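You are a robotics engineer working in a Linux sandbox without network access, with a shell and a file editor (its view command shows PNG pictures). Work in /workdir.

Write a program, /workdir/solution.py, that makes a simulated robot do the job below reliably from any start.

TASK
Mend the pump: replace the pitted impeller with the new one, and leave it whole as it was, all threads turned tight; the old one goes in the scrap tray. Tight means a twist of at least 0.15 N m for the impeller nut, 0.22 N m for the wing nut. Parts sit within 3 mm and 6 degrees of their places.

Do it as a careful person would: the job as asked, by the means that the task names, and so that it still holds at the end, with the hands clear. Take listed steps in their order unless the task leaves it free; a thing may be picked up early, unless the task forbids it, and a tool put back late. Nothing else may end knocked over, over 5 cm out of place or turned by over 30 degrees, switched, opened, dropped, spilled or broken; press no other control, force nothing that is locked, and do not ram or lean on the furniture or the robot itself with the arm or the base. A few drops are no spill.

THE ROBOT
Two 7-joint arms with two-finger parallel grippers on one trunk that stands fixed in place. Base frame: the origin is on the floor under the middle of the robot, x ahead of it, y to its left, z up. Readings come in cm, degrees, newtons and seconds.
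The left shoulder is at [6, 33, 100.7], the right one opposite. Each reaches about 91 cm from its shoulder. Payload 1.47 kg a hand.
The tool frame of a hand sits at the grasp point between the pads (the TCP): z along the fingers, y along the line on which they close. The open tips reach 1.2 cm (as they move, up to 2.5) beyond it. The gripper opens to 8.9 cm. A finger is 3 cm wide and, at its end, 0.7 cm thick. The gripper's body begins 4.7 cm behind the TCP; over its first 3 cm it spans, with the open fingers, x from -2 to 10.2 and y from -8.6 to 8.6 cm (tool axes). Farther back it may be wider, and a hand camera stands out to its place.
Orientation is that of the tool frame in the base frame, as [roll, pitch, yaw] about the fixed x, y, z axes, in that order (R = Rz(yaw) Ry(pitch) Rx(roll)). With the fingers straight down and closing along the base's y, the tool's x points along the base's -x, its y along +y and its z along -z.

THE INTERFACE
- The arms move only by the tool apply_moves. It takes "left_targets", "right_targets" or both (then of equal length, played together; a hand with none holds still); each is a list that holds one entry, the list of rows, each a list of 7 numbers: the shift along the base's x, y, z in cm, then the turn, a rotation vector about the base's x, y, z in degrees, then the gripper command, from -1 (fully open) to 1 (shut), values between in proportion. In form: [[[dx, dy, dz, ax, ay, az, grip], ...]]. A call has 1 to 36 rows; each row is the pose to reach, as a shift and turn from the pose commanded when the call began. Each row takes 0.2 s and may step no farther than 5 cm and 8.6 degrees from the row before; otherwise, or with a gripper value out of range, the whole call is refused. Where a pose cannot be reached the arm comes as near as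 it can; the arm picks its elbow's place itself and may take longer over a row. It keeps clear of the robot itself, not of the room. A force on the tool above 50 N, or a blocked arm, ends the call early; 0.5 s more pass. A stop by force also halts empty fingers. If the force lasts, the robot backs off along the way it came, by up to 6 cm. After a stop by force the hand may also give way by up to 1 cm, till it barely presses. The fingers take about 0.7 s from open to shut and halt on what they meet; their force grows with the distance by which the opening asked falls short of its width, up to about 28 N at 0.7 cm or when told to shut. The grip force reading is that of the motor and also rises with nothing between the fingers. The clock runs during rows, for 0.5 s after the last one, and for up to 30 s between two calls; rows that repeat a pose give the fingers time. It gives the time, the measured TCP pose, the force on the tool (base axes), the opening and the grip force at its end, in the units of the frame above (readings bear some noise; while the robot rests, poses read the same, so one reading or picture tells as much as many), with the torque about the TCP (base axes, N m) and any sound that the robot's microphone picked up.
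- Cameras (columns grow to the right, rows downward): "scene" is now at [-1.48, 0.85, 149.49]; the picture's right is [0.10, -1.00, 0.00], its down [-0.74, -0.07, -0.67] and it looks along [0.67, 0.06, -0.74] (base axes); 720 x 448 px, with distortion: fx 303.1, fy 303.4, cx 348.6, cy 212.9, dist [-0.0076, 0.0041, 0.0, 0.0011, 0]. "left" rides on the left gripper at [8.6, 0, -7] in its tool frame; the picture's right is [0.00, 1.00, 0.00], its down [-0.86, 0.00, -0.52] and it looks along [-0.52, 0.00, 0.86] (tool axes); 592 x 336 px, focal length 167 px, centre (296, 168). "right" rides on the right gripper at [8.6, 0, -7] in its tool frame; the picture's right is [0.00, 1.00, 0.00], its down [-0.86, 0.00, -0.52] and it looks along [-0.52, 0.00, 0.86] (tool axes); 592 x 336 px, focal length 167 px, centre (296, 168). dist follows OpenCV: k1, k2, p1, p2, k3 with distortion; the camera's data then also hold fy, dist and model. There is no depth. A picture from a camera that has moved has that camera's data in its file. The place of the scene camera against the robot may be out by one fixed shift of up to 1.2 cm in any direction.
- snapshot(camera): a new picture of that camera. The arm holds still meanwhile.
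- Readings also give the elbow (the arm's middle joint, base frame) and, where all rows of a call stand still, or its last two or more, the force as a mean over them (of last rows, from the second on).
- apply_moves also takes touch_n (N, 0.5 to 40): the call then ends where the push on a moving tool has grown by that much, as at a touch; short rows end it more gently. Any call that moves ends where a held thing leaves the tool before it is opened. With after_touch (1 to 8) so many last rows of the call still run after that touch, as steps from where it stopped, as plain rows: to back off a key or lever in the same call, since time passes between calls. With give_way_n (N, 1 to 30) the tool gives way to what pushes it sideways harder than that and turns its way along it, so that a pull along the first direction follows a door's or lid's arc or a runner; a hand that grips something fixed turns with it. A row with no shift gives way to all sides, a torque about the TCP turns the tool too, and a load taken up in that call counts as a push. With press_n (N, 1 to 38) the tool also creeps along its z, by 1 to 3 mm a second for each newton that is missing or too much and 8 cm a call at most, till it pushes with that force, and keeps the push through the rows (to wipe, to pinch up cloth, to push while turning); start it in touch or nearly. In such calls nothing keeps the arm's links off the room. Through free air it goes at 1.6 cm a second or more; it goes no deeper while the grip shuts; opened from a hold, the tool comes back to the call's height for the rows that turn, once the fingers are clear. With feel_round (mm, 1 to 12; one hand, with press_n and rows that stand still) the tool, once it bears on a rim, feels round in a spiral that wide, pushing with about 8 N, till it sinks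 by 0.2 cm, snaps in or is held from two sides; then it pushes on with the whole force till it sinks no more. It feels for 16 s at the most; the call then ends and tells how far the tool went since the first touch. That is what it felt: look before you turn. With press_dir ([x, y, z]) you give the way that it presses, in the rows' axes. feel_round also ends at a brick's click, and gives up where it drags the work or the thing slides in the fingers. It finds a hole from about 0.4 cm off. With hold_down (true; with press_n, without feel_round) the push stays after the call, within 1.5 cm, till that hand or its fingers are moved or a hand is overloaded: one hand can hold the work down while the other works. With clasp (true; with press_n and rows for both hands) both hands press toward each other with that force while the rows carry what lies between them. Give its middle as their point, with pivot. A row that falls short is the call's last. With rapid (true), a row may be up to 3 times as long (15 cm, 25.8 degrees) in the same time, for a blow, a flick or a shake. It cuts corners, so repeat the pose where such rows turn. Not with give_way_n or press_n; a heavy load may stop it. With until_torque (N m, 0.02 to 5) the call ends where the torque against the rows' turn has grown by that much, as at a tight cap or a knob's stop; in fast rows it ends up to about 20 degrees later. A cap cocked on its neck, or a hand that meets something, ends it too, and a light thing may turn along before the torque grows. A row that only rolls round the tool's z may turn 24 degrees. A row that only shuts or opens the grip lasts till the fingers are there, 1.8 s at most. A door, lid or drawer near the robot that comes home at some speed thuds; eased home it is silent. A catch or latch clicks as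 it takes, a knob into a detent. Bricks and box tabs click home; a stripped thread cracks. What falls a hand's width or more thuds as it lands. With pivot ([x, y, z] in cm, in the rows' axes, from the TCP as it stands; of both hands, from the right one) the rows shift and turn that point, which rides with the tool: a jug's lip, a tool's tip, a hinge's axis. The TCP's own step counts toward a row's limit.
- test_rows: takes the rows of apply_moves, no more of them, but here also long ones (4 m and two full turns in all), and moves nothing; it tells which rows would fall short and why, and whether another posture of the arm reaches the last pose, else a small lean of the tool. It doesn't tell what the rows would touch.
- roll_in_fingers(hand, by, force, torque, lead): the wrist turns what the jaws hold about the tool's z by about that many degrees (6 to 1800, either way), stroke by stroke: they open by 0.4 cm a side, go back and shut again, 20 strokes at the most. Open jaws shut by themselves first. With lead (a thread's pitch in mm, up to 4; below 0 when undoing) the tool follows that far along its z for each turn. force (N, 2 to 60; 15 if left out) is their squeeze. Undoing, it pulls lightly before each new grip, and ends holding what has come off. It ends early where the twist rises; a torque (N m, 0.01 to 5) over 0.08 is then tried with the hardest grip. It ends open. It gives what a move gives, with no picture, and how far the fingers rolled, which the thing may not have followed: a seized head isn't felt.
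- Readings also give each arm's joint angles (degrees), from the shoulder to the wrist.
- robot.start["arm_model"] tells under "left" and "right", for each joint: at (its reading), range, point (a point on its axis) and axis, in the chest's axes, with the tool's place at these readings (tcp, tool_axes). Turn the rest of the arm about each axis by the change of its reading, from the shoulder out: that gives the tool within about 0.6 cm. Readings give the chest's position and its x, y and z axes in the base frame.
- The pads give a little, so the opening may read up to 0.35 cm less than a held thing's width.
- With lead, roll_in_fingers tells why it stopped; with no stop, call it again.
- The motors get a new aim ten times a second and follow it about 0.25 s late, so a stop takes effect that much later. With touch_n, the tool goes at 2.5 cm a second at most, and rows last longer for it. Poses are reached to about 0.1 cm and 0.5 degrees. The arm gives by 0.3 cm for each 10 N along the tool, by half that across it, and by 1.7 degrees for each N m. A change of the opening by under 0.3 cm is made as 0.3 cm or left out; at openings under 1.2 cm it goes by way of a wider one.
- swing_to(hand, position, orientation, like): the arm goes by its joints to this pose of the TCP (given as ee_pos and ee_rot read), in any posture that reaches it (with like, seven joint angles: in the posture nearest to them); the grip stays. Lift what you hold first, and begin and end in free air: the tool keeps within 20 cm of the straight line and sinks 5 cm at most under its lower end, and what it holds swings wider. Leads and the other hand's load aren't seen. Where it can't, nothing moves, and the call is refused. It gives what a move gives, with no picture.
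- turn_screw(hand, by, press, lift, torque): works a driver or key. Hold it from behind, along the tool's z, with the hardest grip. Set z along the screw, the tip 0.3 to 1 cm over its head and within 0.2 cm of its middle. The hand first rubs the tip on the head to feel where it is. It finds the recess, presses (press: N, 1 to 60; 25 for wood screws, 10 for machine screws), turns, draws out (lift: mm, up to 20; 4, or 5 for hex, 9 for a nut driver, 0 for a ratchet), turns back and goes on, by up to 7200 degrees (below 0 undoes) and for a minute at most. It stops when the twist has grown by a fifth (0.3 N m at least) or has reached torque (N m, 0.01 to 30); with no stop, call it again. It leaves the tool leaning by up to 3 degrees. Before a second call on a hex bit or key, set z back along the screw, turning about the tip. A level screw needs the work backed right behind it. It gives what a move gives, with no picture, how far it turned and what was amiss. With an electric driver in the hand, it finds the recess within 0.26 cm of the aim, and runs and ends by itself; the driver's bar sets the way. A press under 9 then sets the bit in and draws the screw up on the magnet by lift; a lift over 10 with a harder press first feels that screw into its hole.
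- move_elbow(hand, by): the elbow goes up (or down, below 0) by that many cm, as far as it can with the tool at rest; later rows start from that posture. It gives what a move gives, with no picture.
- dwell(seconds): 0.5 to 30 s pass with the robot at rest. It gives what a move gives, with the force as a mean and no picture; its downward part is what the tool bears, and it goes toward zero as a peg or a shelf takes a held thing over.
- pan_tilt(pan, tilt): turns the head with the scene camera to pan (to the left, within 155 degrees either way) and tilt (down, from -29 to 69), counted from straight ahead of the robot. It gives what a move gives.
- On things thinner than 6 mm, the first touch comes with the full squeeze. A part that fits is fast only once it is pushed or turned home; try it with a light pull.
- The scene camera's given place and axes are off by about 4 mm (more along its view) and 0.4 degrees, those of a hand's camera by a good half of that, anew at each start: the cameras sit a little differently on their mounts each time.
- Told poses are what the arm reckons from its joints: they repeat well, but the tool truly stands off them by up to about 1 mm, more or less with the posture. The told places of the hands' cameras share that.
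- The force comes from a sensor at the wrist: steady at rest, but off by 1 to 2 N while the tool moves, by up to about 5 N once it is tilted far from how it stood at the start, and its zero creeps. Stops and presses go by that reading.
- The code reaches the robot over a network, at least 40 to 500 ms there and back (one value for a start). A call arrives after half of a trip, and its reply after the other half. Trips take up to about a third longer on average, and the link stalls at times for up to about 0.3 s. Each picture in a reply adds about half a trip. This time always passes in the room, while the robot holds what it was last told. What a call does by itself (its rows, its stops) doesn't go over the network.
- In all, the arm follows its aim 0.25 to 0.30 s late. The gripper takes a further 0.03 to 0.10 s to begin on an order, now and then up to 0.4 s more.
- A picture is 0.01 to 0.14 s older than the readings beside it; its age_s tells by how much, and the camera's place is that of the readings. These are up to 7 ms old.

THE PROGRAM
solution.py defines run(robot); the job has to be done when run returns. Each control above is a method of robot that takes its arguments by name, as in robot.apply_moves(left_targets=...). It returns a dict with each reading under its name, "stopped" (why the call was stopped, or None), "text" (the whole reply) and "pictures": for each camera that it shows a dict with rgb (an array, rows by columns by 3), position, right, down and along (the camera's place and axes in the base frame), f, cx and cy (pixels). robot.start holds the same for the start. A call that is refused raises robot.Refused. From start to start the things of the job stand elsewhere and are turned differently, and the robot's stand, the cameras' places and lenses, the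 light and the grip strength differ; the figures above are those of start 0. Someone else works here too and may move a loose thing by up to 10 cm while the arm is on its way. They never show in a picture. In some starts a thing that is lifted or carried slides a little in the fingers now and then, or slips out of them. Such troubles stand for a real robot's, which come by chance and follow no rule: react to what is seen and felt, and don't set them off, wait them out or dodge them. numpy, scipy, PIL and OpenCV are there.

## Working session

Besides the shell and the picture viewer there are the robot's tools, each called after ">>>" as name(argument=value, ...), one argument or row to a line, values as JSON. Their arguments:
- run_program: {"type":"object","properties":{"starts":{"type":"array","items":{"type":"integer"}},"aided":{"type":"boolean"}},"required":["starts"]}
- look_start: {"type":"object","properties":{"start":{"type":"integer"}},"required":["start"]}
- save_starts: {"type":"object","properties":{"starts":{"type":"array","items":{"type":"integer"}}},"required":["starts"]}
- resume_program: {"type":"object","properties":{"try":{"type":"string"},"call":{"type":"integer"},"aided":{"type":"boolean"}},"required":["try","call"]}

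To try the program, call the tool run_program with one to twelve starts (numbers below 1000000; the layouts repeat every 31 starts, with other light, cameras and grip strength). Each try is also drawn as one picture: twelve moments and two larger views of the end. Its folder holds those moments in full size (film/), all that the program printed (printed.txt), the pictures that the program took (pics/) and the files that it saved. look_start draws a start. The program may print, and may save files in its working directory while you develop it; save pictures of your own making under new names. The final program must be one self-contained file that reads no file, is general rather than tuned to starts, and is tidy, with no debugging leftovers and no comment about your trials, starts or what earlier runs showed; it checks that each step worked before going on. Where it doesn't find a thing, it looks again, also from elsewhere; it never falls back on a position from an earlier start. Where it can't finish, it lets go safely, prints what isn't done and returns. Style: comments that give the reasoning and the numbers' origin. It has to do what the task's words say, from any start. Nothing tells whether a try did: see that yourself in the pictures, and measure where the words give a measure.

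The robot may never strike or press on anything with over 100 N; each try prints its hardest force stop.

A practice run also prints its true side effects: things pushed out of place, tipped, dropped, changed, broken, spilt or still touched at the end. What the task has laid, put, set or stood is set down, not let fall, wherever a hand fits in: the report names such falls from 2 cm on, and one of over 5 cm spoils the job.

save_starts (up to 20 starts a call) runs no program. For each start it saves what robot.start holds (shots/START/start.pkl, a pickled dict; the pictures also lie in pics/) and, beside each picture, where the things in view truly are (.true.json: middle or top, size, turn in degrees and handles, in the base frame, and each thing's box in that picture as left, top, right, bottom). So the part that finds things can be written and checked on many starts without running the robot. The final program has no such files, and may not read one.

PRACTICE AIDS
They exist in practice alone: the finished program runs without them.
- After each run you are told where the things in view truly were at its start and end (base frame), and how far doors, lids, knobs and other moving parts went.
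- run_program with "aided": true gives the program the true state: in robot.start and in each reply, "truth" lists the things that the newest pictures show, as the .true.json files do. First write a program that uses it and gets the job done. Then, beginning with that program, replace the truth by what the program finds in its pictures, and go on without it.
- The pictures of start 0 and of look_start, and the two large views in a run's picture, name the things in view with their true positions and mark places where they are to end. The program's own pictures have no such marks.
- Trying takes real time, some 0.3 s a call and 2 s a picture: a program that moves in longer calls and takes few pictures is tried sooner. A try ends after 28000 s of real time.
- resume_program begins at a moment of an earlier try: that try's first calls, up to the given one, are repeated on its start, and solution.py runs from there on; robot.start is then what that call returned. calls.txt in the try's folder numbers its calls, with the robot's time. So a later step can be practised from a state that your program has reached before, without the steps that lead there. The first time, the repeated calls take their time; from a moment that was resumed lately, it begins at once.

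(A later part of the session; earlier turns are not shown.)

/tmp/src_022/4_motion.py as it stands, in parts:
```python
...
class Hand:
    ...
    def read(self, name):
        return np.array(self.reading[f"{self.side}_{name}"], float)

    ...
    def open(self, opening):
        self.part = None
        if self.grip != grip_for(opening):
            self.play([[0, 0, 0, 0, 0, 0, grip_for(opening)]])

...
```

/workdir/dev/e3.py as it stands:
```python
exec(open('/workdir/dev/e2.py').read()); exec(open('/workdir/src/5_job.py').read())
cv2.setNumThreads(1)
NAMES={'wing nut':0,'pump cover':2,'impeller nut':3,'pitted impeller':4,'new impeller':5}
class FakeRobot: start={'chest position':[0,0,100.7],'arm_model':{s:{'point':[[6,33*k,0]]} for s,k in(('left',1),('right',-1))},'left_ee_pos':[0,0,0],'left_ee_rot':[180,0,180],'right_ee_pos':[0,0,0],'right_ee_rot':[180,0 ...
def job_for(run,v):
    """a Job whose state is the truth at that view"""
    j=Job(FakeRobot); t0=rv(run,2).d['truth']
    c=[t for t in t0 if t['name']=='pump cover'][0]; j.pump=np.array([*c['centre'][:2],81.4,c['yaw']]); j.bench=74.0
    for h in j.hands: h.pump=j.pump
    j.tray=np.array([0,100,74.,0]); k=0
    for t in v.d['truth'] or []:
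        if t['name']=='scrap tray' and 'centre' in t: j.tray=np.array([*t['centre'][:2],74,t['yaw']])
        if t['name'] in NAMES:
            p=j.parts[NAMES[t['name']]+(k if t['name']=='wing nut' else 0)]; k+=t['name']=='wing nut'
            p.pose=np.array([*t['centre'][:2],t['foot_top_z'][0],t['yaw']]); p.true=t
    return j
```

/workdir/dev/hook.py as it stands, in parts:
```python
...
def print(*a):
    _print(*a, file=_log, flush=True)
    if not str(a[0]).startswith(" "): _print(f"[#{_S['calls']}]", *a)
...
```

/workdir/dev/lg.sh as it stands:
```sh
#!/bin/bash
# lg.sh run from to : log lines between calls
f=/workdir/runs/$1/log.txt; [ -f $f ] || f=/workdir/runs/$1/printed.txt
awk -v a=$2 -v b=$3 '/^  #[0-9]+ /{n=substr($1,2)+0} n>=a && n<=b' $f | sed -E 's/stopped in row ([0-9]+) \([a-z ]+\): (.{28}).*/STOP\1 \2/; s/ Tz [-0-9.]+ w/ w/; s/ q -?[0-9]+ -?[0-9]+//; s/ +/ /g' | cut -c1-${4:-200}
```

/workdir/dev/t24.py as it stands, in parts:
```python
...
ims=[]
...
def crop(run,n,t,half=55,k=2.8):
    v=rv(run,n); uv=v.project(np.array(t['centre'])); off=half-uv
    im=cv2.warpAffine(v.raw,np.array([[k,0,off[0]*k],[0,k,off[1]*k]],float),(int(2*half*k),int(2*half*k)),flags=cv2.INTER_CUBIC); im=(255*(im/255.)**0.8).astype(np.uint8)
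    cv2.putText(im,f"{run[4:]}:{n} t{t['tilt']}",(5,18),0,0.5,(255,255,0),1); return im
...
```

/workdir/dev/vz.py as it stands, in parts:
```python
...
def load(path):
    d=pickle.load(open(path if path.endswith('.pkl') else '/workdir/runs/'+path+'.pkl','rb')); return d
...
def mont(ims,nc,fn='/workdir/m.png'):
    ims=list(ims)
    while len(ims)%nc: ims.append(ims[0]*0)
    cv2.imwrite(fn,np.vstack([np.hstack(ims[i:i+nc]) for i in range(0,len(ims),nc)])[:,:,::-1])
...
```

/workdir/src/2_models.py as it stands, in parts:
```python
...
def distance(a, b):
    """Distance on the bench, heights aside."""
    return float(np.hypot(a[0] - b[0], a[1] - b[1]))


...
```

```bash
cd /workdir; dev/lg.sh 025_start5 440 500 170 | grep -v "^ match"
```

```text
 #440 955 park>set_down>travel r n22 [-1.73 0.82 0. 78.31] -> [53.19, -16.08, 89.57] [-179.9, -68.1, -24.7] F[0.5, -0.3, -0.6] w 2.2 g 27.5 
 T impeller nut [54.9, -16.9] foot 87.3 yaw -122.0 tilt 68
 #441 956 park>set_down r n4 [ 0. 0. -8.57 -0. ] -> [53.15, -16.1, 81.0] [-179.9, -68.1, -24.7] F[0.6, -0.7, -0.4] w 2.2 g 27.9 
 T impeller nut [54.9, -16.9] foot 78.8 yaw -122.0 tilt 68
 #442 962 park>set_down r n21 [ 0. 0. -5.1 0. ] {'touch_n': 2.5} -> [53.19, -16.12, 76.35] [-179.9, -68.1, -24.7] F[0.5, -0.4, 0.2] w 2.2 g 28.3 STOP21 the force on the t
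 T impeller nut [55.0, -16.9] foot 74.1 yaw -122.0 tilt 68
 #443 963 park>set_down r n1 [0. 0. 0. 0.] -> [53.19, -16.12, 76.35] [-179.9, -68.1, -24.7] F[0.4, -0.5, -0.1] w 3.6 g 0.1 
 T impeller nut [54.3, -17.1] foot 73.6 yaw -113.0 tilt 90
 #444 964 park>set_down r n2 [0. 0. 5. 0.] -> [53.12, -16.16, 81.34] [180.0, -68.0, -24.6] F[0.6, -0.4, 0.1] w 3.6 g 0.0 
 T impeller nut [54.4, -17.1] foot 73.6 yaw -113.0 tilt 90
 #445 966 rise r n4 [0. 0. 8.23 0. ] -> [53.1, -16.13, 89.53] [180.0, -68.0, -24.6] F[0.5, -0.6, -0.3] w 3.6 g 0.0 
SCEN impeller nut tip pump [ 68.01 -10. ] -> [((54.4, -17.1), 73.6, -113.0, 90)]
 #448 968 search>find>examine>look_round r n1 [0. 0. 0. 0.] -> [53.13, -16.1, 89.52] [-179.9, -68.1, -24.7] F[0.5, -0.6, 0.1] w 8.86 g 0.0 
 #449 973 search>find>examine>look_round>travel r n22 [ 0. 0. 0.5 -78.91] -> [53.19, -16.11, 90.08] [179.9, 0.0, -115.5] F[0.3, -0.5, -0.1] w 8.86 g 0.0 
 #450 VIEW 94 search>find>examine>look_round
 #451 978 search>find>examine>look_round>travel r n18 [-0.04 -0.07 0.02 90. ] -> [53.13, -16.2, 90.09] [179.8, -0.1, -25.3] F[0.3, 0.0, 0.1] w 8.86 g 0.0 
 #452 VIEW 95 search>find>examine>look_round
 #453 983 search>find>examine>look_round>travel r n18 [ 0.01 0.02 -0.02 90. ] -> [53.17, -16.15, 90.09] [179.8, 0.1, 64.8] F[0.3, -0.3, -0.1] w 8.86 g 0.0 
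 #454 VIEW 96 search>find>examine>look_round
 #455 988 search>find>examine>look_round>travel r n18 [-0. -0.03 -0.02 90. ] -> [53.15, -16.21, 90.04] [179.9, -0.1, 154.7] F[0.3, -0.2, 0.0] w 8.86 g 0.1 
 #456 VIEW 97 search>find>examine>look_round
 fit v94 impeller nut/0 from [ 54.32 -17.06 74.07 0. ] -> [ 54.31 -17.04 74.64 0. ] q 0.37 
 fit v94 impeller nut/57 from [ 53.91 -16.98 74.07 165. ] -> [ 53.71 -16.92 74.14 171.77] q 0.46 
 fit v94 impeller nut/90 from [ 54.32 -17.63 74.07 -90. ] -> [ 54.26 -17.56 74.04 -90.78] q 0.45 
 fit v94 impeller nut/180 from [ 54.32 -17.06 74.07 0. ] -> [ 54.3 -17.05 74.13 0. ] q 0.34 
 fit v94 impeller nut/57 from [ 63.99 -12.43 80.47 -150. ] -> [ 64.07 -12.28 80.62 -150.28] q 0.17 
 fit v94 impeller nut/90 from [ 63.91 -12.59 80.47 -150. ] -> [ 63.68 -12.5 81.06 -150.63] q 0.30 
 fit v94 impeller nut/0 from [ 62.77 -12.92 81.97 0. ] -> [ 62.94 -12.6 81.89 0. ] q 0.12 
 fit v94 impeller nut/57 from [ 62.85 -12.92 81.97 -150. ] -> [ 62.9 -12.93 81.9 -151.27] q 0.17 
 fit v94 impeller nut/90 from [ 62.77 -13.24 81.97 -135. ] -> [ 62.71 -13.33 82.19 -136.04] q 0.20 
 fit v94 impeller nut/180 from [ 63.17 -12.83 81.97 0. ] -> [ 63.15 -12.93 82.16 0. ] q 0.08 
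 #457 1000 search>rescue>travel r n24 [ 0.55 -0.66 -0.25 -122.71] -> [53.65, -16.84, 89.79] [180.0, -0.1, 32.0] F[0.2, -0.1, 0.3] w 8.86 g 0.1 
 #458 1006 search>rescue>travel r n24 [ 0.55 -0.66 -0.25 -122.71] -> [54.28, -17.56, 89.53] [-179.9, 0.1, -90.9] F[0.5, -0.1, 0.0] w 8.86 g 0.0 
 #459 1007 search>rescue r n1 [0. 0. 0. 0.] -> [54.28, -17.56, 89.54] [-179.9, 0.1, -90.8] F[0.4, -0.2, 0.1] w 3.57 g 0.1 
 #460 1009 search>rescue r n4 [ 0. 0. -8.18 0. ] -> [54.18, -17.53, 81.32] [-179.9, 0.0, -90.8] F[0.4, 0.0, 0.1] w 3.57 g 0.0 
 #461 1013 search>rescue r n18 [ 0. 0. -4.5 0. ] {'touch_n': 5} -> [54.24, -17.55, 76.86] [-179.9, 0.0, -90.8] F[0.4, -0.1, 0.1] w 3.57 g 0.1 
 #462 1014 search>rescue r n1 [0. 0. 0. 0.] -> [54.24, -17.55, 76.9] [-179.9, 0.1, -90.8] F[0.3, -0.2, 0.4] w 1.61 g 28.1 
 T impeller nut [54.2, -17.0] foot 73.5 yaw -90.0 tilt 90
 #463 1017 search>rescue r n9 [0. 0. 4. 0.] {'touch_n': 15} -> [54.19, -17.56, 80.84] [-179.9, 0.0, -90.8] F[0.5, 0.1, -0.2] w 1.61 g 28.2 
 T impeller nut [54.2, -17.0] foot 77.5 yaw -90.0 tilt 90
 #464 1019 search>rescue>park>rise r n4 [0. 0. 8.68 0. ] -> [54.19, -17.52, 89.59] [-179.9, 0.0, -90.8] F[0.4, 0.0, -0.3] w 1.61 g 27.9 
 T impeller nut [54.2, -16.9] foot 86.3 yaw -90.0 tilt 90
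 T impeller nut [54.2, -17.0] foot 86.2 yaw -90.0 tilt 90
 #465 VIEW 98 search>rescue>park>overview
 #466 1024 search>rescue>park>set_down>travel r n18 [-1.03 1.61 0. 52.54] -> [53.26, -15.92, 89.58] [179.9, -67.7, -30.8] F[0.6, -0.6, -0.4] w 1.61 g 27.6 
 T impeller nut [54.5, -16.6] foot 86.9 yaw -30.0 tilt 89
 #467 1025 search>rescue>park>set_down r n4 [ 0. 0. -8.55 0. ] -> [53.22, -15.89, 81.01] [-179.9, -68.1, -30.6] F[0.9, -0.3, -0.3] w 1.61 g 28.6 
 T impeller nut [54.5, -16.6] foot 78.3 yaw -30.0 tilt 90
 #468 1030 search>rescue>park>set_down r n21 [ 0. 0. -5.1 0. ] {'touch_n': 2.5} -> [53.23, -15.92, 76.36] [-179.9, -68.1, -30.6] F[0.9, 0.0, 0.1] w 1.61 g 28.2 STOP21 the
 T impeller nut [54.5, -16.7] foot 73.6 yaw -30.0 tilt 90
 #469 1032 search>rescue>park>set_down r n1 [0. 0. 0. 0.] -> [53.23, -15.94, 76.36] [-179.9, -68.1, -30.6] F[0.8, -0.2, 0.1] w 3.57 g 0.1 
 T impeller nut [54.3, -16.6] foot 73.6 yaw -31.0 tilt 90
 #470 1033 search>rescue>park>set_down r n2 [ 0. 0. 5. -0.] -> [53.17, -15.94, 81.37] [180.0, -68.0, -30.6] F[0.7, -0.5, 0.4] w 3.57 g 0.0 
 #471 1035 search>find>examine>look_round r n1 [0. 0. 0. 0.] -> [53.2, -15.87, 81.34] [-179.8, -68.1, -30.7] F[0.6, -0.3, -0.2] w 8.86 g 0.1 
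 #472 1036 search>find>examine>look_round>travel>rise r n4 [0. 0. 8.21 0. ] -> [53.15, -15.92, 89.58] [-179.9, -68.1, -30.6] F[0.8, -0.6, -0.1] w 8.86 g 0.1 
 #473 1042 search>find>examine>look_round>travel r n21 [ 0. 0. 0.5 -73.52] -> [53.22, -15.88, 90.1] [-179.9, 0.0, -115.1] F[0.5, 0.0, 0.0] w 8.86 g 0.1 
 #474 VIEW 99 search>find>examine>look_round
 #475 1046 search>find>examine>look_round>travel r n18 [-0.03 -0.05 -0. 90. ] -> [53.19, -15.96, 90.1] [180.0, -0.2, -25.4] F[0.6, 0.0, 0.1] w 8.86 g 0.1 
 #476 VIEW 100 search>find>examine>look_round
 #477 1051 search>find>examine>look_round>travel r n18 [ 0.03 -0.03 0.01 90. ] -> [53.21, -15.94, 90.08] [179.9, -0.2, 64.7] F[0.5, 0.0, 0.3] w 8.86 g 0.2 
 #478 VIEW 101 search>find>examine>look_round
 #479 1056 search>find>examine>look_round>travel r n18 [ 0.01 -0.02 -0.02 90. ] -> [53.22, -16.03, 90.03] [179.9, 0.2, 154.7] F[0.6, 0.0, 0.5] w 8.86 g 0.0 
 #480 VIEW 102 search>find>examine>look_round
 fit v99 impeller nut/0 from [ 54.13 -16.44 74.07 0. ] -> [ 54.27 -16.67 74.63 0. ] q 0.36 
 fit v99 impeller nut/57 from [ 53.97 -16.36 74.07 135. ] -> [ 53.87 -16.36 74.04 141.47] q 0.45 
 fit v99 impeller nut/90 from [ 54.21 -17.17 74.07 -90. ] -> [ 54.23 -17.18 74.07 -90.19] q 0.54 
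 fit v99 impeller nut/180 from [ 54.21 -16.6 74.07 0. ] -> [ 54.26 -16.7 74.25 0. ] q 0.37 
 fit v99 impeller nut/57 from [ 63.96 -12.29 80.47 -150. ] -> [ 64.03 -12.17 80.59 -150.71] q 0.20 
 fit v99 impeller nut/90 from [ 63.8 -12.46 80.47 -150. ] -> [ 63.66 -12.42 81.04 -151.15] q 0.30 
 fit v99 impeller nut/180 from [ 64.12 -12.05 80.47 0. ] -> [ 64.32 -11.95 80.93 0. ] q 0.16 
 fit v99 impeller nut/0 from [ 62.74 -12.78 81.97 0. ] -> [ 62.83 -12.43 82.25 0. ] q 0.13 
 fit v99 impeller nut/57 from [ 62.82 -12.86 81.97 -150. ] -> [ 62.83 -12.88 81.92 -151.53] q 0.17 
 fit v99 impeller nut/90 from [ 62.5 -7.99 81.97 150. ] -> [ 62.68 -7.92 81.79 144.42] q 0.24 
 fit v99 impeller nut/180 from [ 63.15 -12.78 81.97 0. ] -> [ 63.05 -12.89 82.26 0. ] q 0.11 
 #481 1068 search>rescue>travel r n24 [ 0.5 -0.58 -0.23 -122.52] -> [53.69, -16.55, 89.86] [180.0, 0.2, 32.3] F[0.4, 0.2, 0.3] w 8.86 g 0.1 
 #482 1074 search>rescue>travel r n24 [ 0.5 -0.58 -0.23 -122.52] -> [54.26, -17.14, 89.6] [-179.9, 0.0, -90.2] F[0.5, -0.1, 0.3] w 8.86 g 0.0 
 #483 1075 search>rescue r n1 [0. 0. 0. 0.] -> [54.26, -17.14, 89.59] [-179.9, 0.0, -90.2] F[0.5, -0.1, 0.3] w 3.64 g 0.0 
 #484 1077 search>rescue r n4 [ 0. 0. -8.18 -0. ] -> [54.24, -17.19, 81.45] [-179.9, 0.0, -90.2] F[0.4, 0.4, 0.6] w 3.64 g 0.1 
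 #485 1081 search>rescue r n18 [ 0. 0. -4.5 0. ] {'touch_n': 5} -> [54.24, -17.13, 76.9] [-180.0, 0.0, -90.2] F[0.3, 0.1, 0.4] w 3.64 g 0.1 
 #486 1082 search>rescue r n1 [0. 0. 0. 0.] -> [54.22, -17.14, 76.89] [-179.9, 0.0, -90.2] F[0.3, 0.1, 0.5] w 2.34 g 27.7 
 #487 1085 search>rescue r n9 [0. 0. 4. 0.] {'touch_n': 15} -> [54.25, -17.15, 80.94] [-179.9, -0.1, -90.2] F[0.5, 0.2, -0.2] w 2.34 g 27.9 
 T impeller nut [54.4, -16.6] foot 77.6 yaw -31.0 tilt 90
 #488 1087 search>rescue>park>rise r n4 [ 0. 0. 8.68 -0. ] -> [54.2, -17.16, 89.6] [-179.9, -0.1, -90.2] F[0.2, 0.1, -0.1] w 2.31 g 27.9 
 T impeller nut [54.3, -16.6] foot 86.3 yaw -31.0 tilt 90
 #489 VIEW 103 search>rescue>park>overview
 #490 1092 search>rescue>park>set_down>travel r n18 [-1.01 1.21 0. 52.54] -> [53.22, -15.94, 89.61] [179.8, -67.9, -29.9] F[0.4, -0.4, 0.0] w 2.31 g 28.1 
 T impeller nut [54.5, -16.6] foot 87.1 yaw 97.0 tilt 37
 #491 1093 search>rescue>park>set_down r n4 [ 0. 0. -8.55 0. ] -> [53.17, -15.95, 81.0] [179.8, -67.9, -29.9] F[0.8, -0.4, -0.6] w 2.31 g 27.9 
 T impeller nut [54.5, -16.6] foot 78.5 yaw 97.0 tilt 37
 #492 1098 search>rescue>park>set_down r n21 [ 0. 0. -5.1 0. ] {'touch_n': 2.5} -> [53.26, -15.97, 76.36] [179.8, -67.9, -30.0] F[0.5, -0.2, 0.2] w 2.31 g 27.3 STOP21 the
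 T impeller nut [54.5, -16.6] foot 73.8 yaw 97.0 tilt 37
 #493 1100 search>rescue>park>set_down r n1 [0. 0. 0. 0.] -> [53.25, -15.97, 76.36] [179.8, -67.8, -30.0] F[0.6, -0.3, 0.0] w 3.6 g 0.1 
 T impeller nut [54.5, -15.9] foot 74.0 yaw 98.0 tilt 0
 #494 1101 search>rescue>park>set_down r n2 [0. 0. 5. 0.] -> [53.19, -15.97, 81.3] [179.8, -67.8, -29.9] F[0.6, -0.3, 0.1] w 3.6 g 0.1 
 T impeller nut [54.4, -15.9] foot 74.0 yaw 98.0 tilt 0
 #495 1102 search>find>examine>look_round r n1 [0. 0. 0. 0.] -> [53.19, -15.93, 81.37] [179.9, -67.8, -30.0] F[0.7, -0.1, 0.1] w 8.89 g 0.1 
 #496 1104 search>find>examine>look_round>travel>rise r n4 [ 0. 0. 8.22 -0. ] -> [53.23, -15.97, 89.59] [179.9, -67.8, -30.0] F[0.8, -0.2, 0.3] w 8.89 g 0.1 
 #497 1109 search>find>examine>look_round>travel r n21 [ 0. 0. 0.5 -74.04] -> [53.25, -15.93, 90.08] [179.8, 0.1, -115.1] F[-0.2, 0.1, 0.3] w 8.89 g 0.1 
 #498 VIEW 104 search>find>examine>look_round
 #499 1114 search>find>examine>look_round>travel r n18 [-0.02 -0.04 0.02 90. ] -> [53.18, -15.98, 90.1] [179.9, 0.1, -25.4] F[0.3, 0.1, 0.3] w 8.89 g 0.0 
 #500 VIEW 105 search>find>examine>look_round
```

```bash
cd /workdir; cat > dev/t26.py <<'E'
exec(open('/workdir/dev/t24.py').read().split("if __name__")[0])
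import sys
def sets(run):
    L=open(f'/workdir/runs/{run}/log.txt').read().split('\n')
    ids=[int(l.split()[2]) for l in L if 'VIEW' in l and 'examine' in l]
    return [ids[i:i+4] for i in range(0,len(ids),4)]
def truth_of(run,ids,name):
    for n in ids:
        d=pickle.load(open(f'/workdir/runs/{run}/v{n:03d}.pkl','rb'))
        for t in d['truth'] or []:
            if t['name']==name and distance(t['centre'],d['hand'][0])<14 and not (t['tilt']==0 and abs(t['foot_top_z'][0]-82.4)<.1): return t
if __name__=='__main__':
    for run in sys.argv[1:]:
        for ids in sets(run):
            t=truth_of(run,ids,'impeller nut')
            if t and ids[0]>60:
                print(run,ids,t['centre'],t['yaw'],t['tilt'],t.get('handles'),[k for k in t])
                for n in ids: ims.append(cv2.resize(crop(run,n,t,22,4.4),(190,190)))
    mont(ims[:64],8)
E
python3 dev/t26.py 025_start5 025_start10 025_start13
```

```text
025_start5 [94, 95, 96, 97] [54.4, -17.1, 75.1] -113.0 90 None ['name', 'centre', 'size', 'yaw', 'tilt', 'foot_top_z']
025_start5 [99, 100, 101, 102] [54.3, -16.6, 75.1] -31.0 90 None ['name', 'centre', 'size', 'yaw', 'tilt', 'foot_top_z']
025_start5 [104, 105, 106, 107] [54.4, -15.9, 74.8] 98.0 0 None ['name', 'centre', 'size', 'yaw', 'tilt', 'foot_top_z']
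025_start5 [109, 110, 111, 112] [55.2, -16.7, 74.8] 171.0 0 None ['name', 'centre', 'size', 'yaw', 'tilt', 'foot_top_z']
025_start5 [114, 115, 116, 117] [54.7, -17.6, 75.1] 145.0 55 None ['name', 'centre', 'size', 'yaw', 'tilt', 'foot_top_z']
025_start5 [119, 120, 121, 122] [54.4, -17.2, 75.1] 64.0 90 None ['name', 'centre', 'size', 'yaw', 'tilt', 'foot_top_z']
025_start5 [124, 125, 126, 127] [54.3, -16.5, 75.1] 148.0 90 None ['name', 'centre', 'size', 'yaw', 'tilt', 'foot_top_z']
025_start5 [129, 130, 131, 132] [53.6, -16.4, 74.8] -74.0 0 None ['name', 'centre', 'size', 'yaw', 'tilt', 'foot_top_z']
025_start10 [88, 89, 90, 91] [70.5, 10.6, 80.9] 159.0 180 None ['name', 'centre', 'size', 'yaw', 'tilt', 'foot_top_z']
025_start10 [93, 94, 95, 96] [53.3, 13.4, 74.8] -82.0 180 None ['name', 'centre', 'size', 'yaw', 'tilt', 'foot_top_z']
025_start10 [98, 99, 100, 101] [53.2, 12.3, 75.1] 148.0 90 None ['name', 'centre', 'size', 'yaw', 'tilt', 'foot_top_z']
025_start10 [103, 104, 105, 106] [52.5, 11.8, 74.8] 104.0 0 None ['name', 'centre', 'size', 'yaw', 'tilt', 'foot_top_z']
025_start10 [111, 112, 113, 114] [52.9, 13.0, 75.1] -96.0 90 None ['name', 'centre', 'size', 'yaw', 'tilt', 'foot_top_z']
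025_start10 [116, 117, 118, 119] [52.7, 11.9, 74.8] 115.0 0 None ['name', 'centre', 'size', 'yaw', 'tilt', 'foot_top_z']
025_start10 [129, 130, 131, 132] [66.0, 11.6, 81.4] -31.0 114 None ['name', 'centre', 'size', 'yaw', 'tilt', 'foot_top_z']
025_start10 [134, 135, 136, 137] [56.2, 13.7, 74.8] -140.0 180 None ['name', 'centre', 'size', 'yaw', 'tilt', 'foot_top_z']
025_start10 [144, 145, 146, 147] [53.3, 11.5, 74.8] -63.0 180 None ['name', 'centre', 'size', 'yaw', 'tilt', 'foot_top_z']
025_start13 [104, 105, 106, 107] [57.5, -21.3, 75.1] -88.0 90 None ['name', 'centre', 'size', 'yaw', 'tilt', 'foot_top_z']
025_start13 [109] [51.5, -18.4, 74.8] 68.0 0 None ['name', 'centre', 'size', 'yaw', 'tilt', 'foot_top_z']
```

View /workdir/m.png

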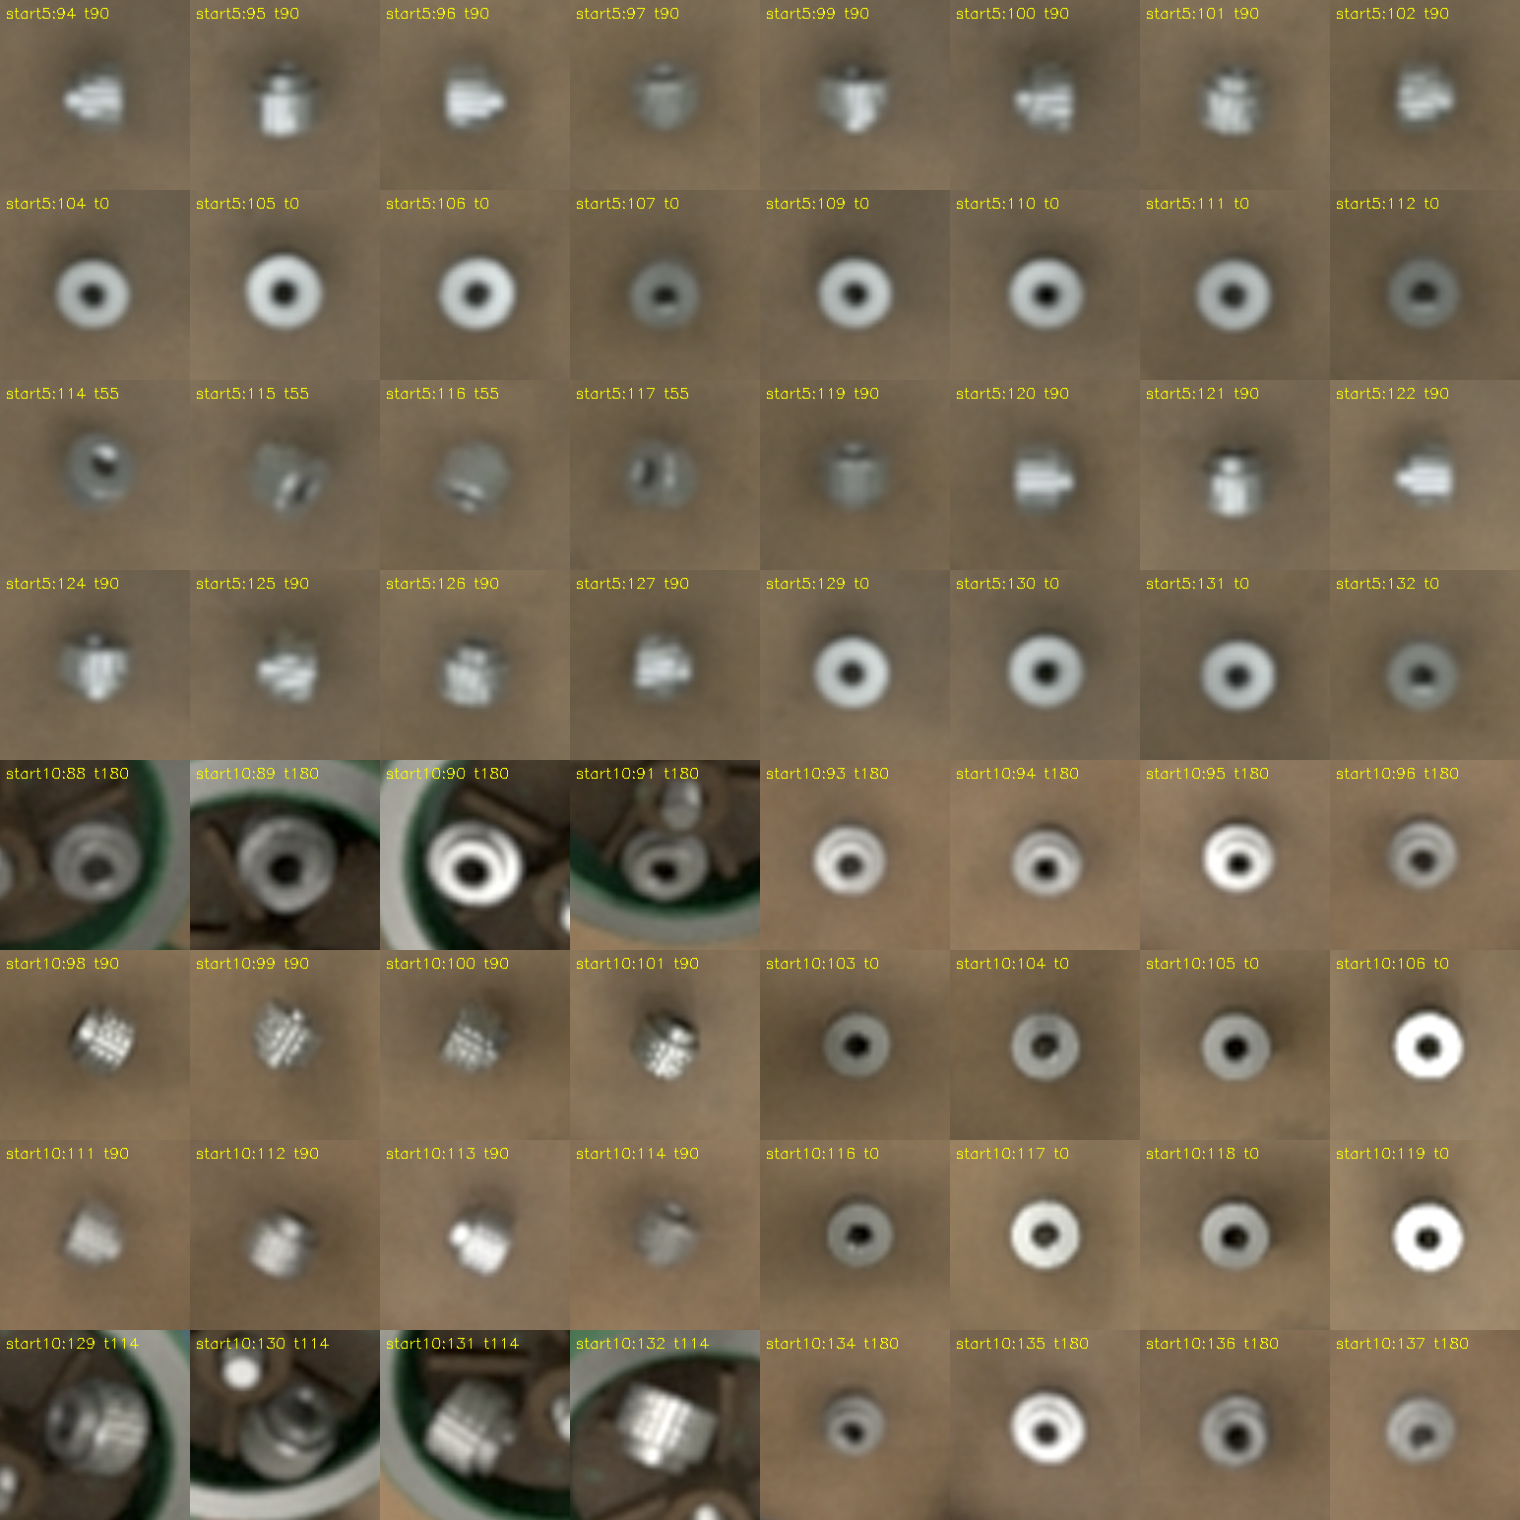

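```bash
cd /workdir; dev/lg.sh 025_start10 130 134 200 | grep -v "^ match"; echo ...; dev/lg.sh 025_start10 338 348 200| grep -v "^ match"; echo ...;  dev/lg.sh 025_start10 400 424 200| grep -v "^ match"; echo ...; dev/lg.sh 025_start10 601 614 200| grep -v "^ match"; echo; grep -h "OUT" runs/025_*/log.txt | cut -c1-420
```

```text
 #130 VIEW 26 park>overview
 #131 278 park>set_down>travel l n1 [0.51 0.3 0. 0. ] -> [61.0, -6.39, 89.58] [-180.0, 0.0, -144.9] F[0.2, 0.0, 0.0] w 1.58 g 28.0 
 T wing nut [61.1, -6.3] foot 86.7 yaw 37.0 tilt 0
 #132 280 park>set_down l n4 [ 0. 0. -8.23 0. ] -> [61.0, -6.4, 81.32] [-180.0, 0.0, -144.9] F[0.3, 0.1, 0.0] w 1.58 g 28.0 
 T wing nut [61.1, -6.3] foot 78.5 yaw 37.0 tilt 0
 #133 284 park>set_down l n21 [ 0. 0. -5.1 0. ] {'touch_n': 2.5} -> [61.04, -6.48, 77.89] [-180.0, 0.0, -144.8] F[1.1, -0.1, 2.0] w 0.4 g 25.9 STOP17 the force on the tool change
 T wing nut [61.1, -6.4] foot 74.0 yaw 35.0 tilt 0
Trouble wing nut tip it slipped out of the fingers
 #134 285 let_go l n1 [0. 0. 0. 0.] -> [61.02, -6.35, 77.76] [-180.0, 0.0, -144.9] F[0.4, -0.1, 0.2] w 3.4 g 0.0 
 T wing nut [61.1, -6.4] foot 74.0 yaw 35.0 tilt 0
...
 #338 683 search>find>examine>look_round>travel l n18 [-0.01 0.03 -0.01 90. ] -> [71.07, 6.06, 90.07] [-179.9, 0.0, 112.6] F[0.1, 0.2, 0.1] w 8.84 g 0.1 
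 #339 VIEW 74 search>find>examine>look_round
 fit v71 wing nut/0 from [73.04 4.03 74.09 15. ] -> [73.04 4.03 74.09 15. ] q 0.00 
 fit v71 wing nut/0 from [71.26 5.9 81.99 45. ] -> [71.21 5.97 82.35 45.65] q 0.89 
 fit v71 wing nut/97 from [ 71.74 5.33 81.99 -45. ] -> [ 71.71 5.23 81.9 -46.07] q 0.35 
 fit v71 wing nut/0 from [71.17 5.98 83.49 45. ] -> [71.2 5.97 82.39 45.63] q 0.89 
 fit v71 wing nut/97 from [ 71.66 5.57 83.49 -75. ] -> [ 71.77 5.5 83.08 -78.4 ] q 0.24 
 #340 689 search>rescue>travel l n2 [ 0.05 0.38 0.24 -0. ] -> [71.12, 6.46, 90.32] [-179.9, 9.9, 112.6] F[0.2, -0.2, 0.0] w 8.84 g 0.0 
 #341 690 search>rescue l n1 [0. 0. 0. 0.] -> [71.12, 6.46, 90.33] [-179.9, 9.9, 112.6] F[0.2, -0.2, -0.1] w 5.25 g 0.0 
 #342 691 search>rescue l n1 [ 0. 0. 0. -0.] -> [71.13, 6.46, 90.33] [-179.9, 9.9, 112.6] F[0.3, 0.0, -0.2] w 5.25 g 0.0 
 #343 695 search>rescue l n18 [ 0. 0. -4.5 0. ] {'touch_n': 5} -> [71.17, 6.43, 85.8] [-179.8, 9.9, 112.6] F[0.2, -0.2, -0.1] w 5.25 g 0.0 
 #344 696 search>rescue l n1 [0. 0. 0. 0.] -> [71.18, 6.44, 85.9] [-179.9, 9.9, 112.6] F[0.2, 0.0, 1.0] w 1.35 g 28.1 
 T wing nut [71.4, 5.9] foot 82.3 yaw 98.0 tilt 1
 #345 699 search>rescue l n9 [0. 0. 4. 0.] {'touch_n': 15} -> [71.14, 6.45, 89.84] [-179.8, 9.9, 112.6] F[0.3, -0.3, -0.7] w 1.35 g 27.5 
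 T wing nut [71.4, 5.9] foot 86.2 yaw 98.0 tilt 1
 #346 VIEW 75 search>rescue>park>overview
 #347 704 search>rescue>park>set_down>travel l n19 [ -5.91 -5.8 -0.12 -97.5 ] -> [65.26, 0.62, 89.75] [179.9, 9.9, 15.1] F[0.6, 0.4, -0.4] w 0.4 g 26.5 
 T wing nut [64.4, 0.5] foot 85.1 yaw 16.0 tilt 12
Trouble wing nut near it slipped out of the fingers
 #348 705 let_go l n1 [0. 0. 0. 0.] -> [65.27, 0.64, 89.74] [179.9, 9.9, 15.1] F[0.5, 0.3, -0.1] w 3.4 g 0.1 
 T wing nut [66.3, 1.4] foot 74.0 yaw -6.0 tilt 1
...
 #400 835 take_off>lift_off>unscrew l n11 [ 0. 0. 0.43 240. ] -> [68.02, 9.98, 86.19] [-180.0, 0.0, 99.3] F[0.7, -0.8, -0.7] w 2.15 g 27.9 
 T impeller nut [68.0, 10.1] foot 83.3 yaw 40.0 tilt 1
 #401 837 take_off>lift_off>unscrew l n5 [0. 0. 1.2 0. ] {'touch_n': 4} -> [68.01, 10.05, 87.45] [180.0, 0.1, 99.5] F[0.3, -0.3, -0.4] w 2.15 g 27.7 
 T impeller nut [68.0, 10.1] foot 84.5 yaw 40.0 tilt 1
 #402 838 take_off>lift_off>rise l n1 [0. 0. 2.12 0. ] -> [68.03, 10.06, 89.54] [180.0, 0.1, 99.5] F[0.5, -0.2, -0.3] w 2.15 g 0.0 
 T impeller nut [68.0, 10.1] foot 83.4 yaw 50.0 tilt 24
 T impeller nut [70.6, 11.7] foot 80.9 yaw -161.0 tilt 165
 #403 VIEW 86 take_off>park>overview
 #404 839 take_off>park>set_down>travel l n26 [ -7.21 0.77 0. -135. ] -> [68.04, 10.04, 89.59] [180.0, 0.1, 99.5] F[0.2, -0.4, 0.2] w 0.0 g 22.8 STOP1 the held thing left the tool
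 T impeller nut [70.5, 10.6] foot 80.1 yaw 159.0 tilt 180
Trouble in the step 'off': it slipped out of the fingers.
 #405 840 let_go l n1 [0. 0. 0. 0.] -> [68.05, 10.05, 89.59] [180.0, 0.1, 99.5] F[0.3, -0.4, 0.1] w 3.4 g 0.0 
 #406 841 search>find>travel l n1 [ 0. 0. -0.02 0. ] -> [68.05, 10.05, 89.59] [180.0, 0.1, 99.5] F[0.3, -0.4, 0.1] w 3.4 g 0.0 
 #407 842 search>find l n1 [0. 0. 0. 0.] -> [68.05, 10.05, 89.59] [180.0, 0.1, 99.5] F[0.3, -0.3, 0.1] w 8.88 g 0.1 
 #408 VIEW 87 search>find
 fit v87 NUT from [ 67.93 9.96 82.49 2009.72] -> [ 67.93 9.96 82.56 2009.72] q 0.21 
 fit v87 NUT from [ 67.93 9.96 82.56 2009.72] -> [ 67.93 9.96 82.61 2009.72] q 0.24 
 fit v87 NUT from [ 67.93 9.96 82.89 2009.72] -> [ 67.93 9.96 82.71 2009.72] q 0.23 
 fit v87 NUT from [ 67.93 9.96 82.71 2009.72] -> [ 67.93 9.96 82.66 2009.72] q 0.26 
 #409 844 search>find>examine>look_round>travel l n3 [ 0.03 0.01 0.53 15.14] -> [68.1, 9.99, 90.1] [180.0, 0.1, 114.5] F[0.4, -0.3, 0.1] w 8.88 g 0.0 
 #410 VIEW 88 search>find>examine>look_round
 #411 849 search>find>examine>look_round>travel l n18 [ -0.04 0. -0.02 -90. ] -> [67.99, 10.04, 90.07] [-180.0, -0.1, 24.8] F[0.2, -0.2, 0.3] w 8.88 g 0.0 
 #412 VIEW 89 search>find>examine>look_round
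 #413 853 search>find>examine>look_round>travel l n18 [ 0.05 -0.01 0.02 -90. ] -> [68.05, 10.06, 90.12] [180.0, 0.0, -65.5] F[0.3, -0.5, 0.3] w 8.88 g 0.0 
 #414 VIEW 90 search>find>examine>look_round
 #415 858 search>find>examine>look_round>travel l n18 [ -0.03 -0.03 -0.05 -90. ] -> [68.04, 10.02, 90.02] [-179.9, 0.1, -155.1] F[0.1, -0.4, 0.2] w 8.88 g 0.0 
 #416 VIEW 91 search>find>examine>look_round
 fit v88 impeller nut/0 from [70.18 10.64 80.49 0. ] -> [70.44 10.6 81.15 0. ] q 0.90 
 fit v88 impeller nut/57 from [70.75 10.72 80.49 15. ] -> [70.9 10.74 80.15 16.75] q 0.57 
 fit v88 impeller nut/90 from [ 70.1 10.15 80.49 -120. ] -> [ 70.19 10.13 80.11 -119.31] q 0.70 
 fit v88 impeller nut/180 from [70.34 10.64 80.49 0. ] -> [70.44 10.6 80.29 0. ] q 0.79 
 fit v88 impeller nut/0 from [70.02 10.39 81.99 0. ] -> [70.44 10.59 81.2 0. ] q 0.92 
 #417 868 search>rescue>travel l n17 [ 1.01 0.27 -0.21 84.84] -> [69.06, 10.26, 89.83] [180.0, -0.1, -70.5] F[0.2, -0.4, 0.2] w 8.88 g 0.1 
 #418 872 search>rescue>travel l n17 [ 1.01 0.27 -0.21 84.84] -> [70.06, 10.51, 89.65] [179.7, -0.1, 14.5] F[0.3, -0.3, 0.2] w 8.88 g 0.1 
 #419 874 search>rescue l n1 [0. 0. 0. 0.] -> [70.06, 10.52, 89.64] [179.7, 0.0, 14.4] F[0.2, -0.3, 0.1] w 2.87 g 0.0 
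 #420 875 search>rescue l n1 [ 0. 0. -1.74 -0. ] -> [70.04, 10.57, 87.86] [179.8, 0.0, 14.4] F[0.5, -0.2, 0.1] w 2.87 g 0.1 
 #421 880 search>rescue l n18 [ 0. 0. -4.5 0. ] {'touch_n': 5} -> [70.06, 10.5, 83.65] [179.8, 0.0, 14.4] F[-0.1, -0.1, 0.4] w 2.87 g 0.1 STOP18 the force on the tool change
 #422 881 search>rescue l n1 [0. 0. 0. 0.] -> [70.2, 10.58, 83.93] [179.7, -0.3, 14.5] F[1.8, 0.8, 3.0] w 1.55 g 27.7 
 T impeller nut [70.7, 10.7] foot 80.1 yaw 158.0 tilt 178
 T pitted impeller [68.0, 10.0] foot 79.7 yaw -91.0 tilt 1
 #423 883 search>rescue l n9 [0. 0. 4. 0.] {'touch_n': 15} -> [70.05, 10.54, 87.65] [179.8, 0.0, 14.5] F[0.4, -0.1, -0.3] w 1.55 g 28.1 
 T impeller nut [70.5, 10.6] foot 83.8 yaw 158.0 tilt 177
 #424 884 search>rescue>park>rise l n1 [ 0. 0. 1.93 -0. ] -> [70.06, 10.6, 89.31] [179.9, 0.2, 14.5] F[0.5, 0.1, -0.8] w 1.55 g 28.0 
 T impeller nut [70.5, 10.7] foot 85.5 yaw 158.0 tilt 178
 T impeller nut [70.5, 10.7] foot 85.8 yaw 158.0 tilt 177
...
 #601 VIEW 131 search>find>examine>look_round
 #602 1254 search>find>examine>look_round>travel l n18 [-0.08 0.04 0.05 90. ] -> [66.74, 11.5, 90.07] [179.9, 0.1, 115.4] F[0.6, -0.1, 0.1] w 8.88 g 0.1 
 #603 VIEW 132 search>find>examine>look_round
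 fit v129 impeller nut/0 from [66.01 11.48 80.49 0. ] -> [65.97 11.57 81.28 0. ] q 0.46 
 fit v129 impeller nut/57 from [ 65.93 11.15 80.49 -105. ] -> [ 65.86 11.18 80.51 -103.63] q 0.61 
 fit v129 impeller nut/90 from [ 66.5 11.4 80.49 -15. ] -> [ 66.47 11.46 80.48 -16.09] q 0.65 
 fit v129 impeller nut/180 from [65.93 11.56 80.49 0. ] -> [65.97 11.68 80.8 0. ] q 0.52 
 fit v129 impeller nut/0 from [66.09 11.64 81.99 0. ] -> [65.98 11.61 81.48 0. ] q 0.44 
 fit v129 impeller nut/180 from [66.09 11.72 81.99 0. ] -> [65.94 11.65 80.96 0. ] q 0.44 
 #604 1267 search>rescue>travel l n32 [ -0.27 0.02 -0.49 -161.25] -> [66.5, 11.58, 89.61] [-179.8, 0.0, -45.8] F[0.6, 0.0, 0.1] w 8.88 g 0.0 
 #605 1269 search>rescue l n1 [0. 0. 0. 0.] -> [66.49, 11.57, 89.61] [-179.9, 0.0, -45.8] F[0.5, 0.0, 0.1] w 2.87 g 0.1 
 #606 1270 search>rescue l n1 [ 0. 0. -1.74 -0. ] -> [66.51, 11.57, 87.85] [-179.9, 0.0, -45.8] F[0.7, 0.0, 0.1] w 2.87 g 0.0 
 #607 1274 search>rescue l n18 [ 0. 0. -4.5 0. ] {'touch_n': 5} -> [66.51, 11.53, 83.4] [-179.9, 0.0, -45.8] F[0.2, 0.3, 1.2] w 2.87 g 0.4 
 T impeller nut [66.0, 11.6] foot 79.7 yaw -30.0 tilt 114
 #608 1275 search>rescue l n1 [0. 0. 0. 0.] -> [66.51, 11.52, 83.44] [-179.9, 0.0, -45.8] F[0.4, 0.1, 1.2] w 2.38 g 28.1 
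 T impeller nut [66.2, 11.8] foot 79.7 yaw -31.0 tilt 117
 T pitted impeller [68.0, 10.0] foot 79.8 yaw -91.0 tilt 0
 #609 1278 search>rescue l n9 [0. 0. 4. 0.] {'touch_n': 15} -> [66.48, 11.52, 87.39] [-179.9, 0.0, -45.8] F[0.6, 0.1, -0.4] w 2.38 g 28.0 
 T impeller nut [66.2, 11.8] foot 83.6 yaw -31.0 tilt 117
 #610 1279 search>rescue>park>rise l n1 [0. 0. 2.24 0. ] -> [66.53, 11.54, 89.57] [-179.9, 0.0, -45.8] F[0.7, -0.2, -0.5] w 2.38 g 27.8 
 T impeller nut [66.2, 11.8] foot 85.8 yaw -31.0 tilt 117
 #611 VIEW 133 search>rescue>park>overview
 #612 1285 search>rescue>park>set_down>travel l n24 [ -12.93 1.5 0. -120. ] -> [53.55, 13.02, 89.53] [180.0, 0.0, -165.9] F[0.8, 0.0, -0.2] w 2.38 g 28.2 
 T impeller nut [54.0, 13.2] foot 85.8 yaw -151.0 tilt 117
 #613 1286 search>rescue>park>set_down l n3 [ 0. 0. -7.74 -0. ] -> [53.63, 13.02, 81.85] [-179.9, 0.1, -165.8] F[0.8, -0.1, 0.0] w 2.38 g 28.0 
 T impeller nut [54.0, 13.2] foot 78.1 yaw -151.0 tilt 117
 #614 1291 search>rescue>park>set_down l n21 [ 0. 0. -5.1 0. ] {'touch_n': 2.5} -> [53.59, 13.0, 76.63] [180.0, 0.0, -165.8] F[0.4, -0.1, 0.2] w 0.0 g 23.1 STOP21 the held thing left the tool
 T impeller nut [56.2, 13.7] foot 74.0 yaw -140.0 tilt 180
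Trouble impeller nut housing it slipped out of the fingers

  #687 1469 search>rescue>park>set_down r n21 [ 0.   0.  -5.1  0. ] {'touch_n': 2.5} -> [52.1, 10.02, 77.17] [180.0, -67.2, 44.0] F[-0.5, 0.2, 0.7] Tz -0.24 w 2.21 g 28.2 q -63 -112   OUT:, approached as far as the arm can: row 17 (row 17: joint 5 at its end (1 is at the shoulder); short by 0.3 cm and 1.0 degrees)
  #511 1158 search>find>examine>look_round>travel l n24 [ 0.    0.    0.5  86.58]  -> [49.96, -17.81, 89.74] [-179.8, -55.0, 4.5] F[-0.3, 0.2, 0.1] Tz -0.02 w 8.83 g 0.0 q 44 -88   OUT:, approached as far as the arm can: row 8 (row 8: the arm is stretched; short by 0.1 cm and 7.0 degrees)
  #513 1161 search>find>examine>look_round>travel l n11 [-0.27 -0.12  0.3  -8.24]  -> [49.77, -17.65, 89.61] [179.7, -50.7, 4.1] F[-0.4, 0.3, 0.5] Tz -0.03 w 8.83 g 0.1 q 43 -88   OUT:, approached as far as the arm can: row 3 (row 3: the arm is stretched; short by 0.2 cm and 5.0 degrees)
  #516 1165 search>find>examine>look_round>travel l n19 [ 0.    0.    0.43 76.12]  -> [49.68, -17.37, 89.57] [179.5, -50.2, 5.1] F[-0.1, 0.2, 0.5] Tz -0.02 w 8.83 g 0.0 q 42 -89   OUT:, approached as far as the arm can: row 3 (row 3: the arm is stretched; short by 0.3 cm and 5.0 degrees)
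```

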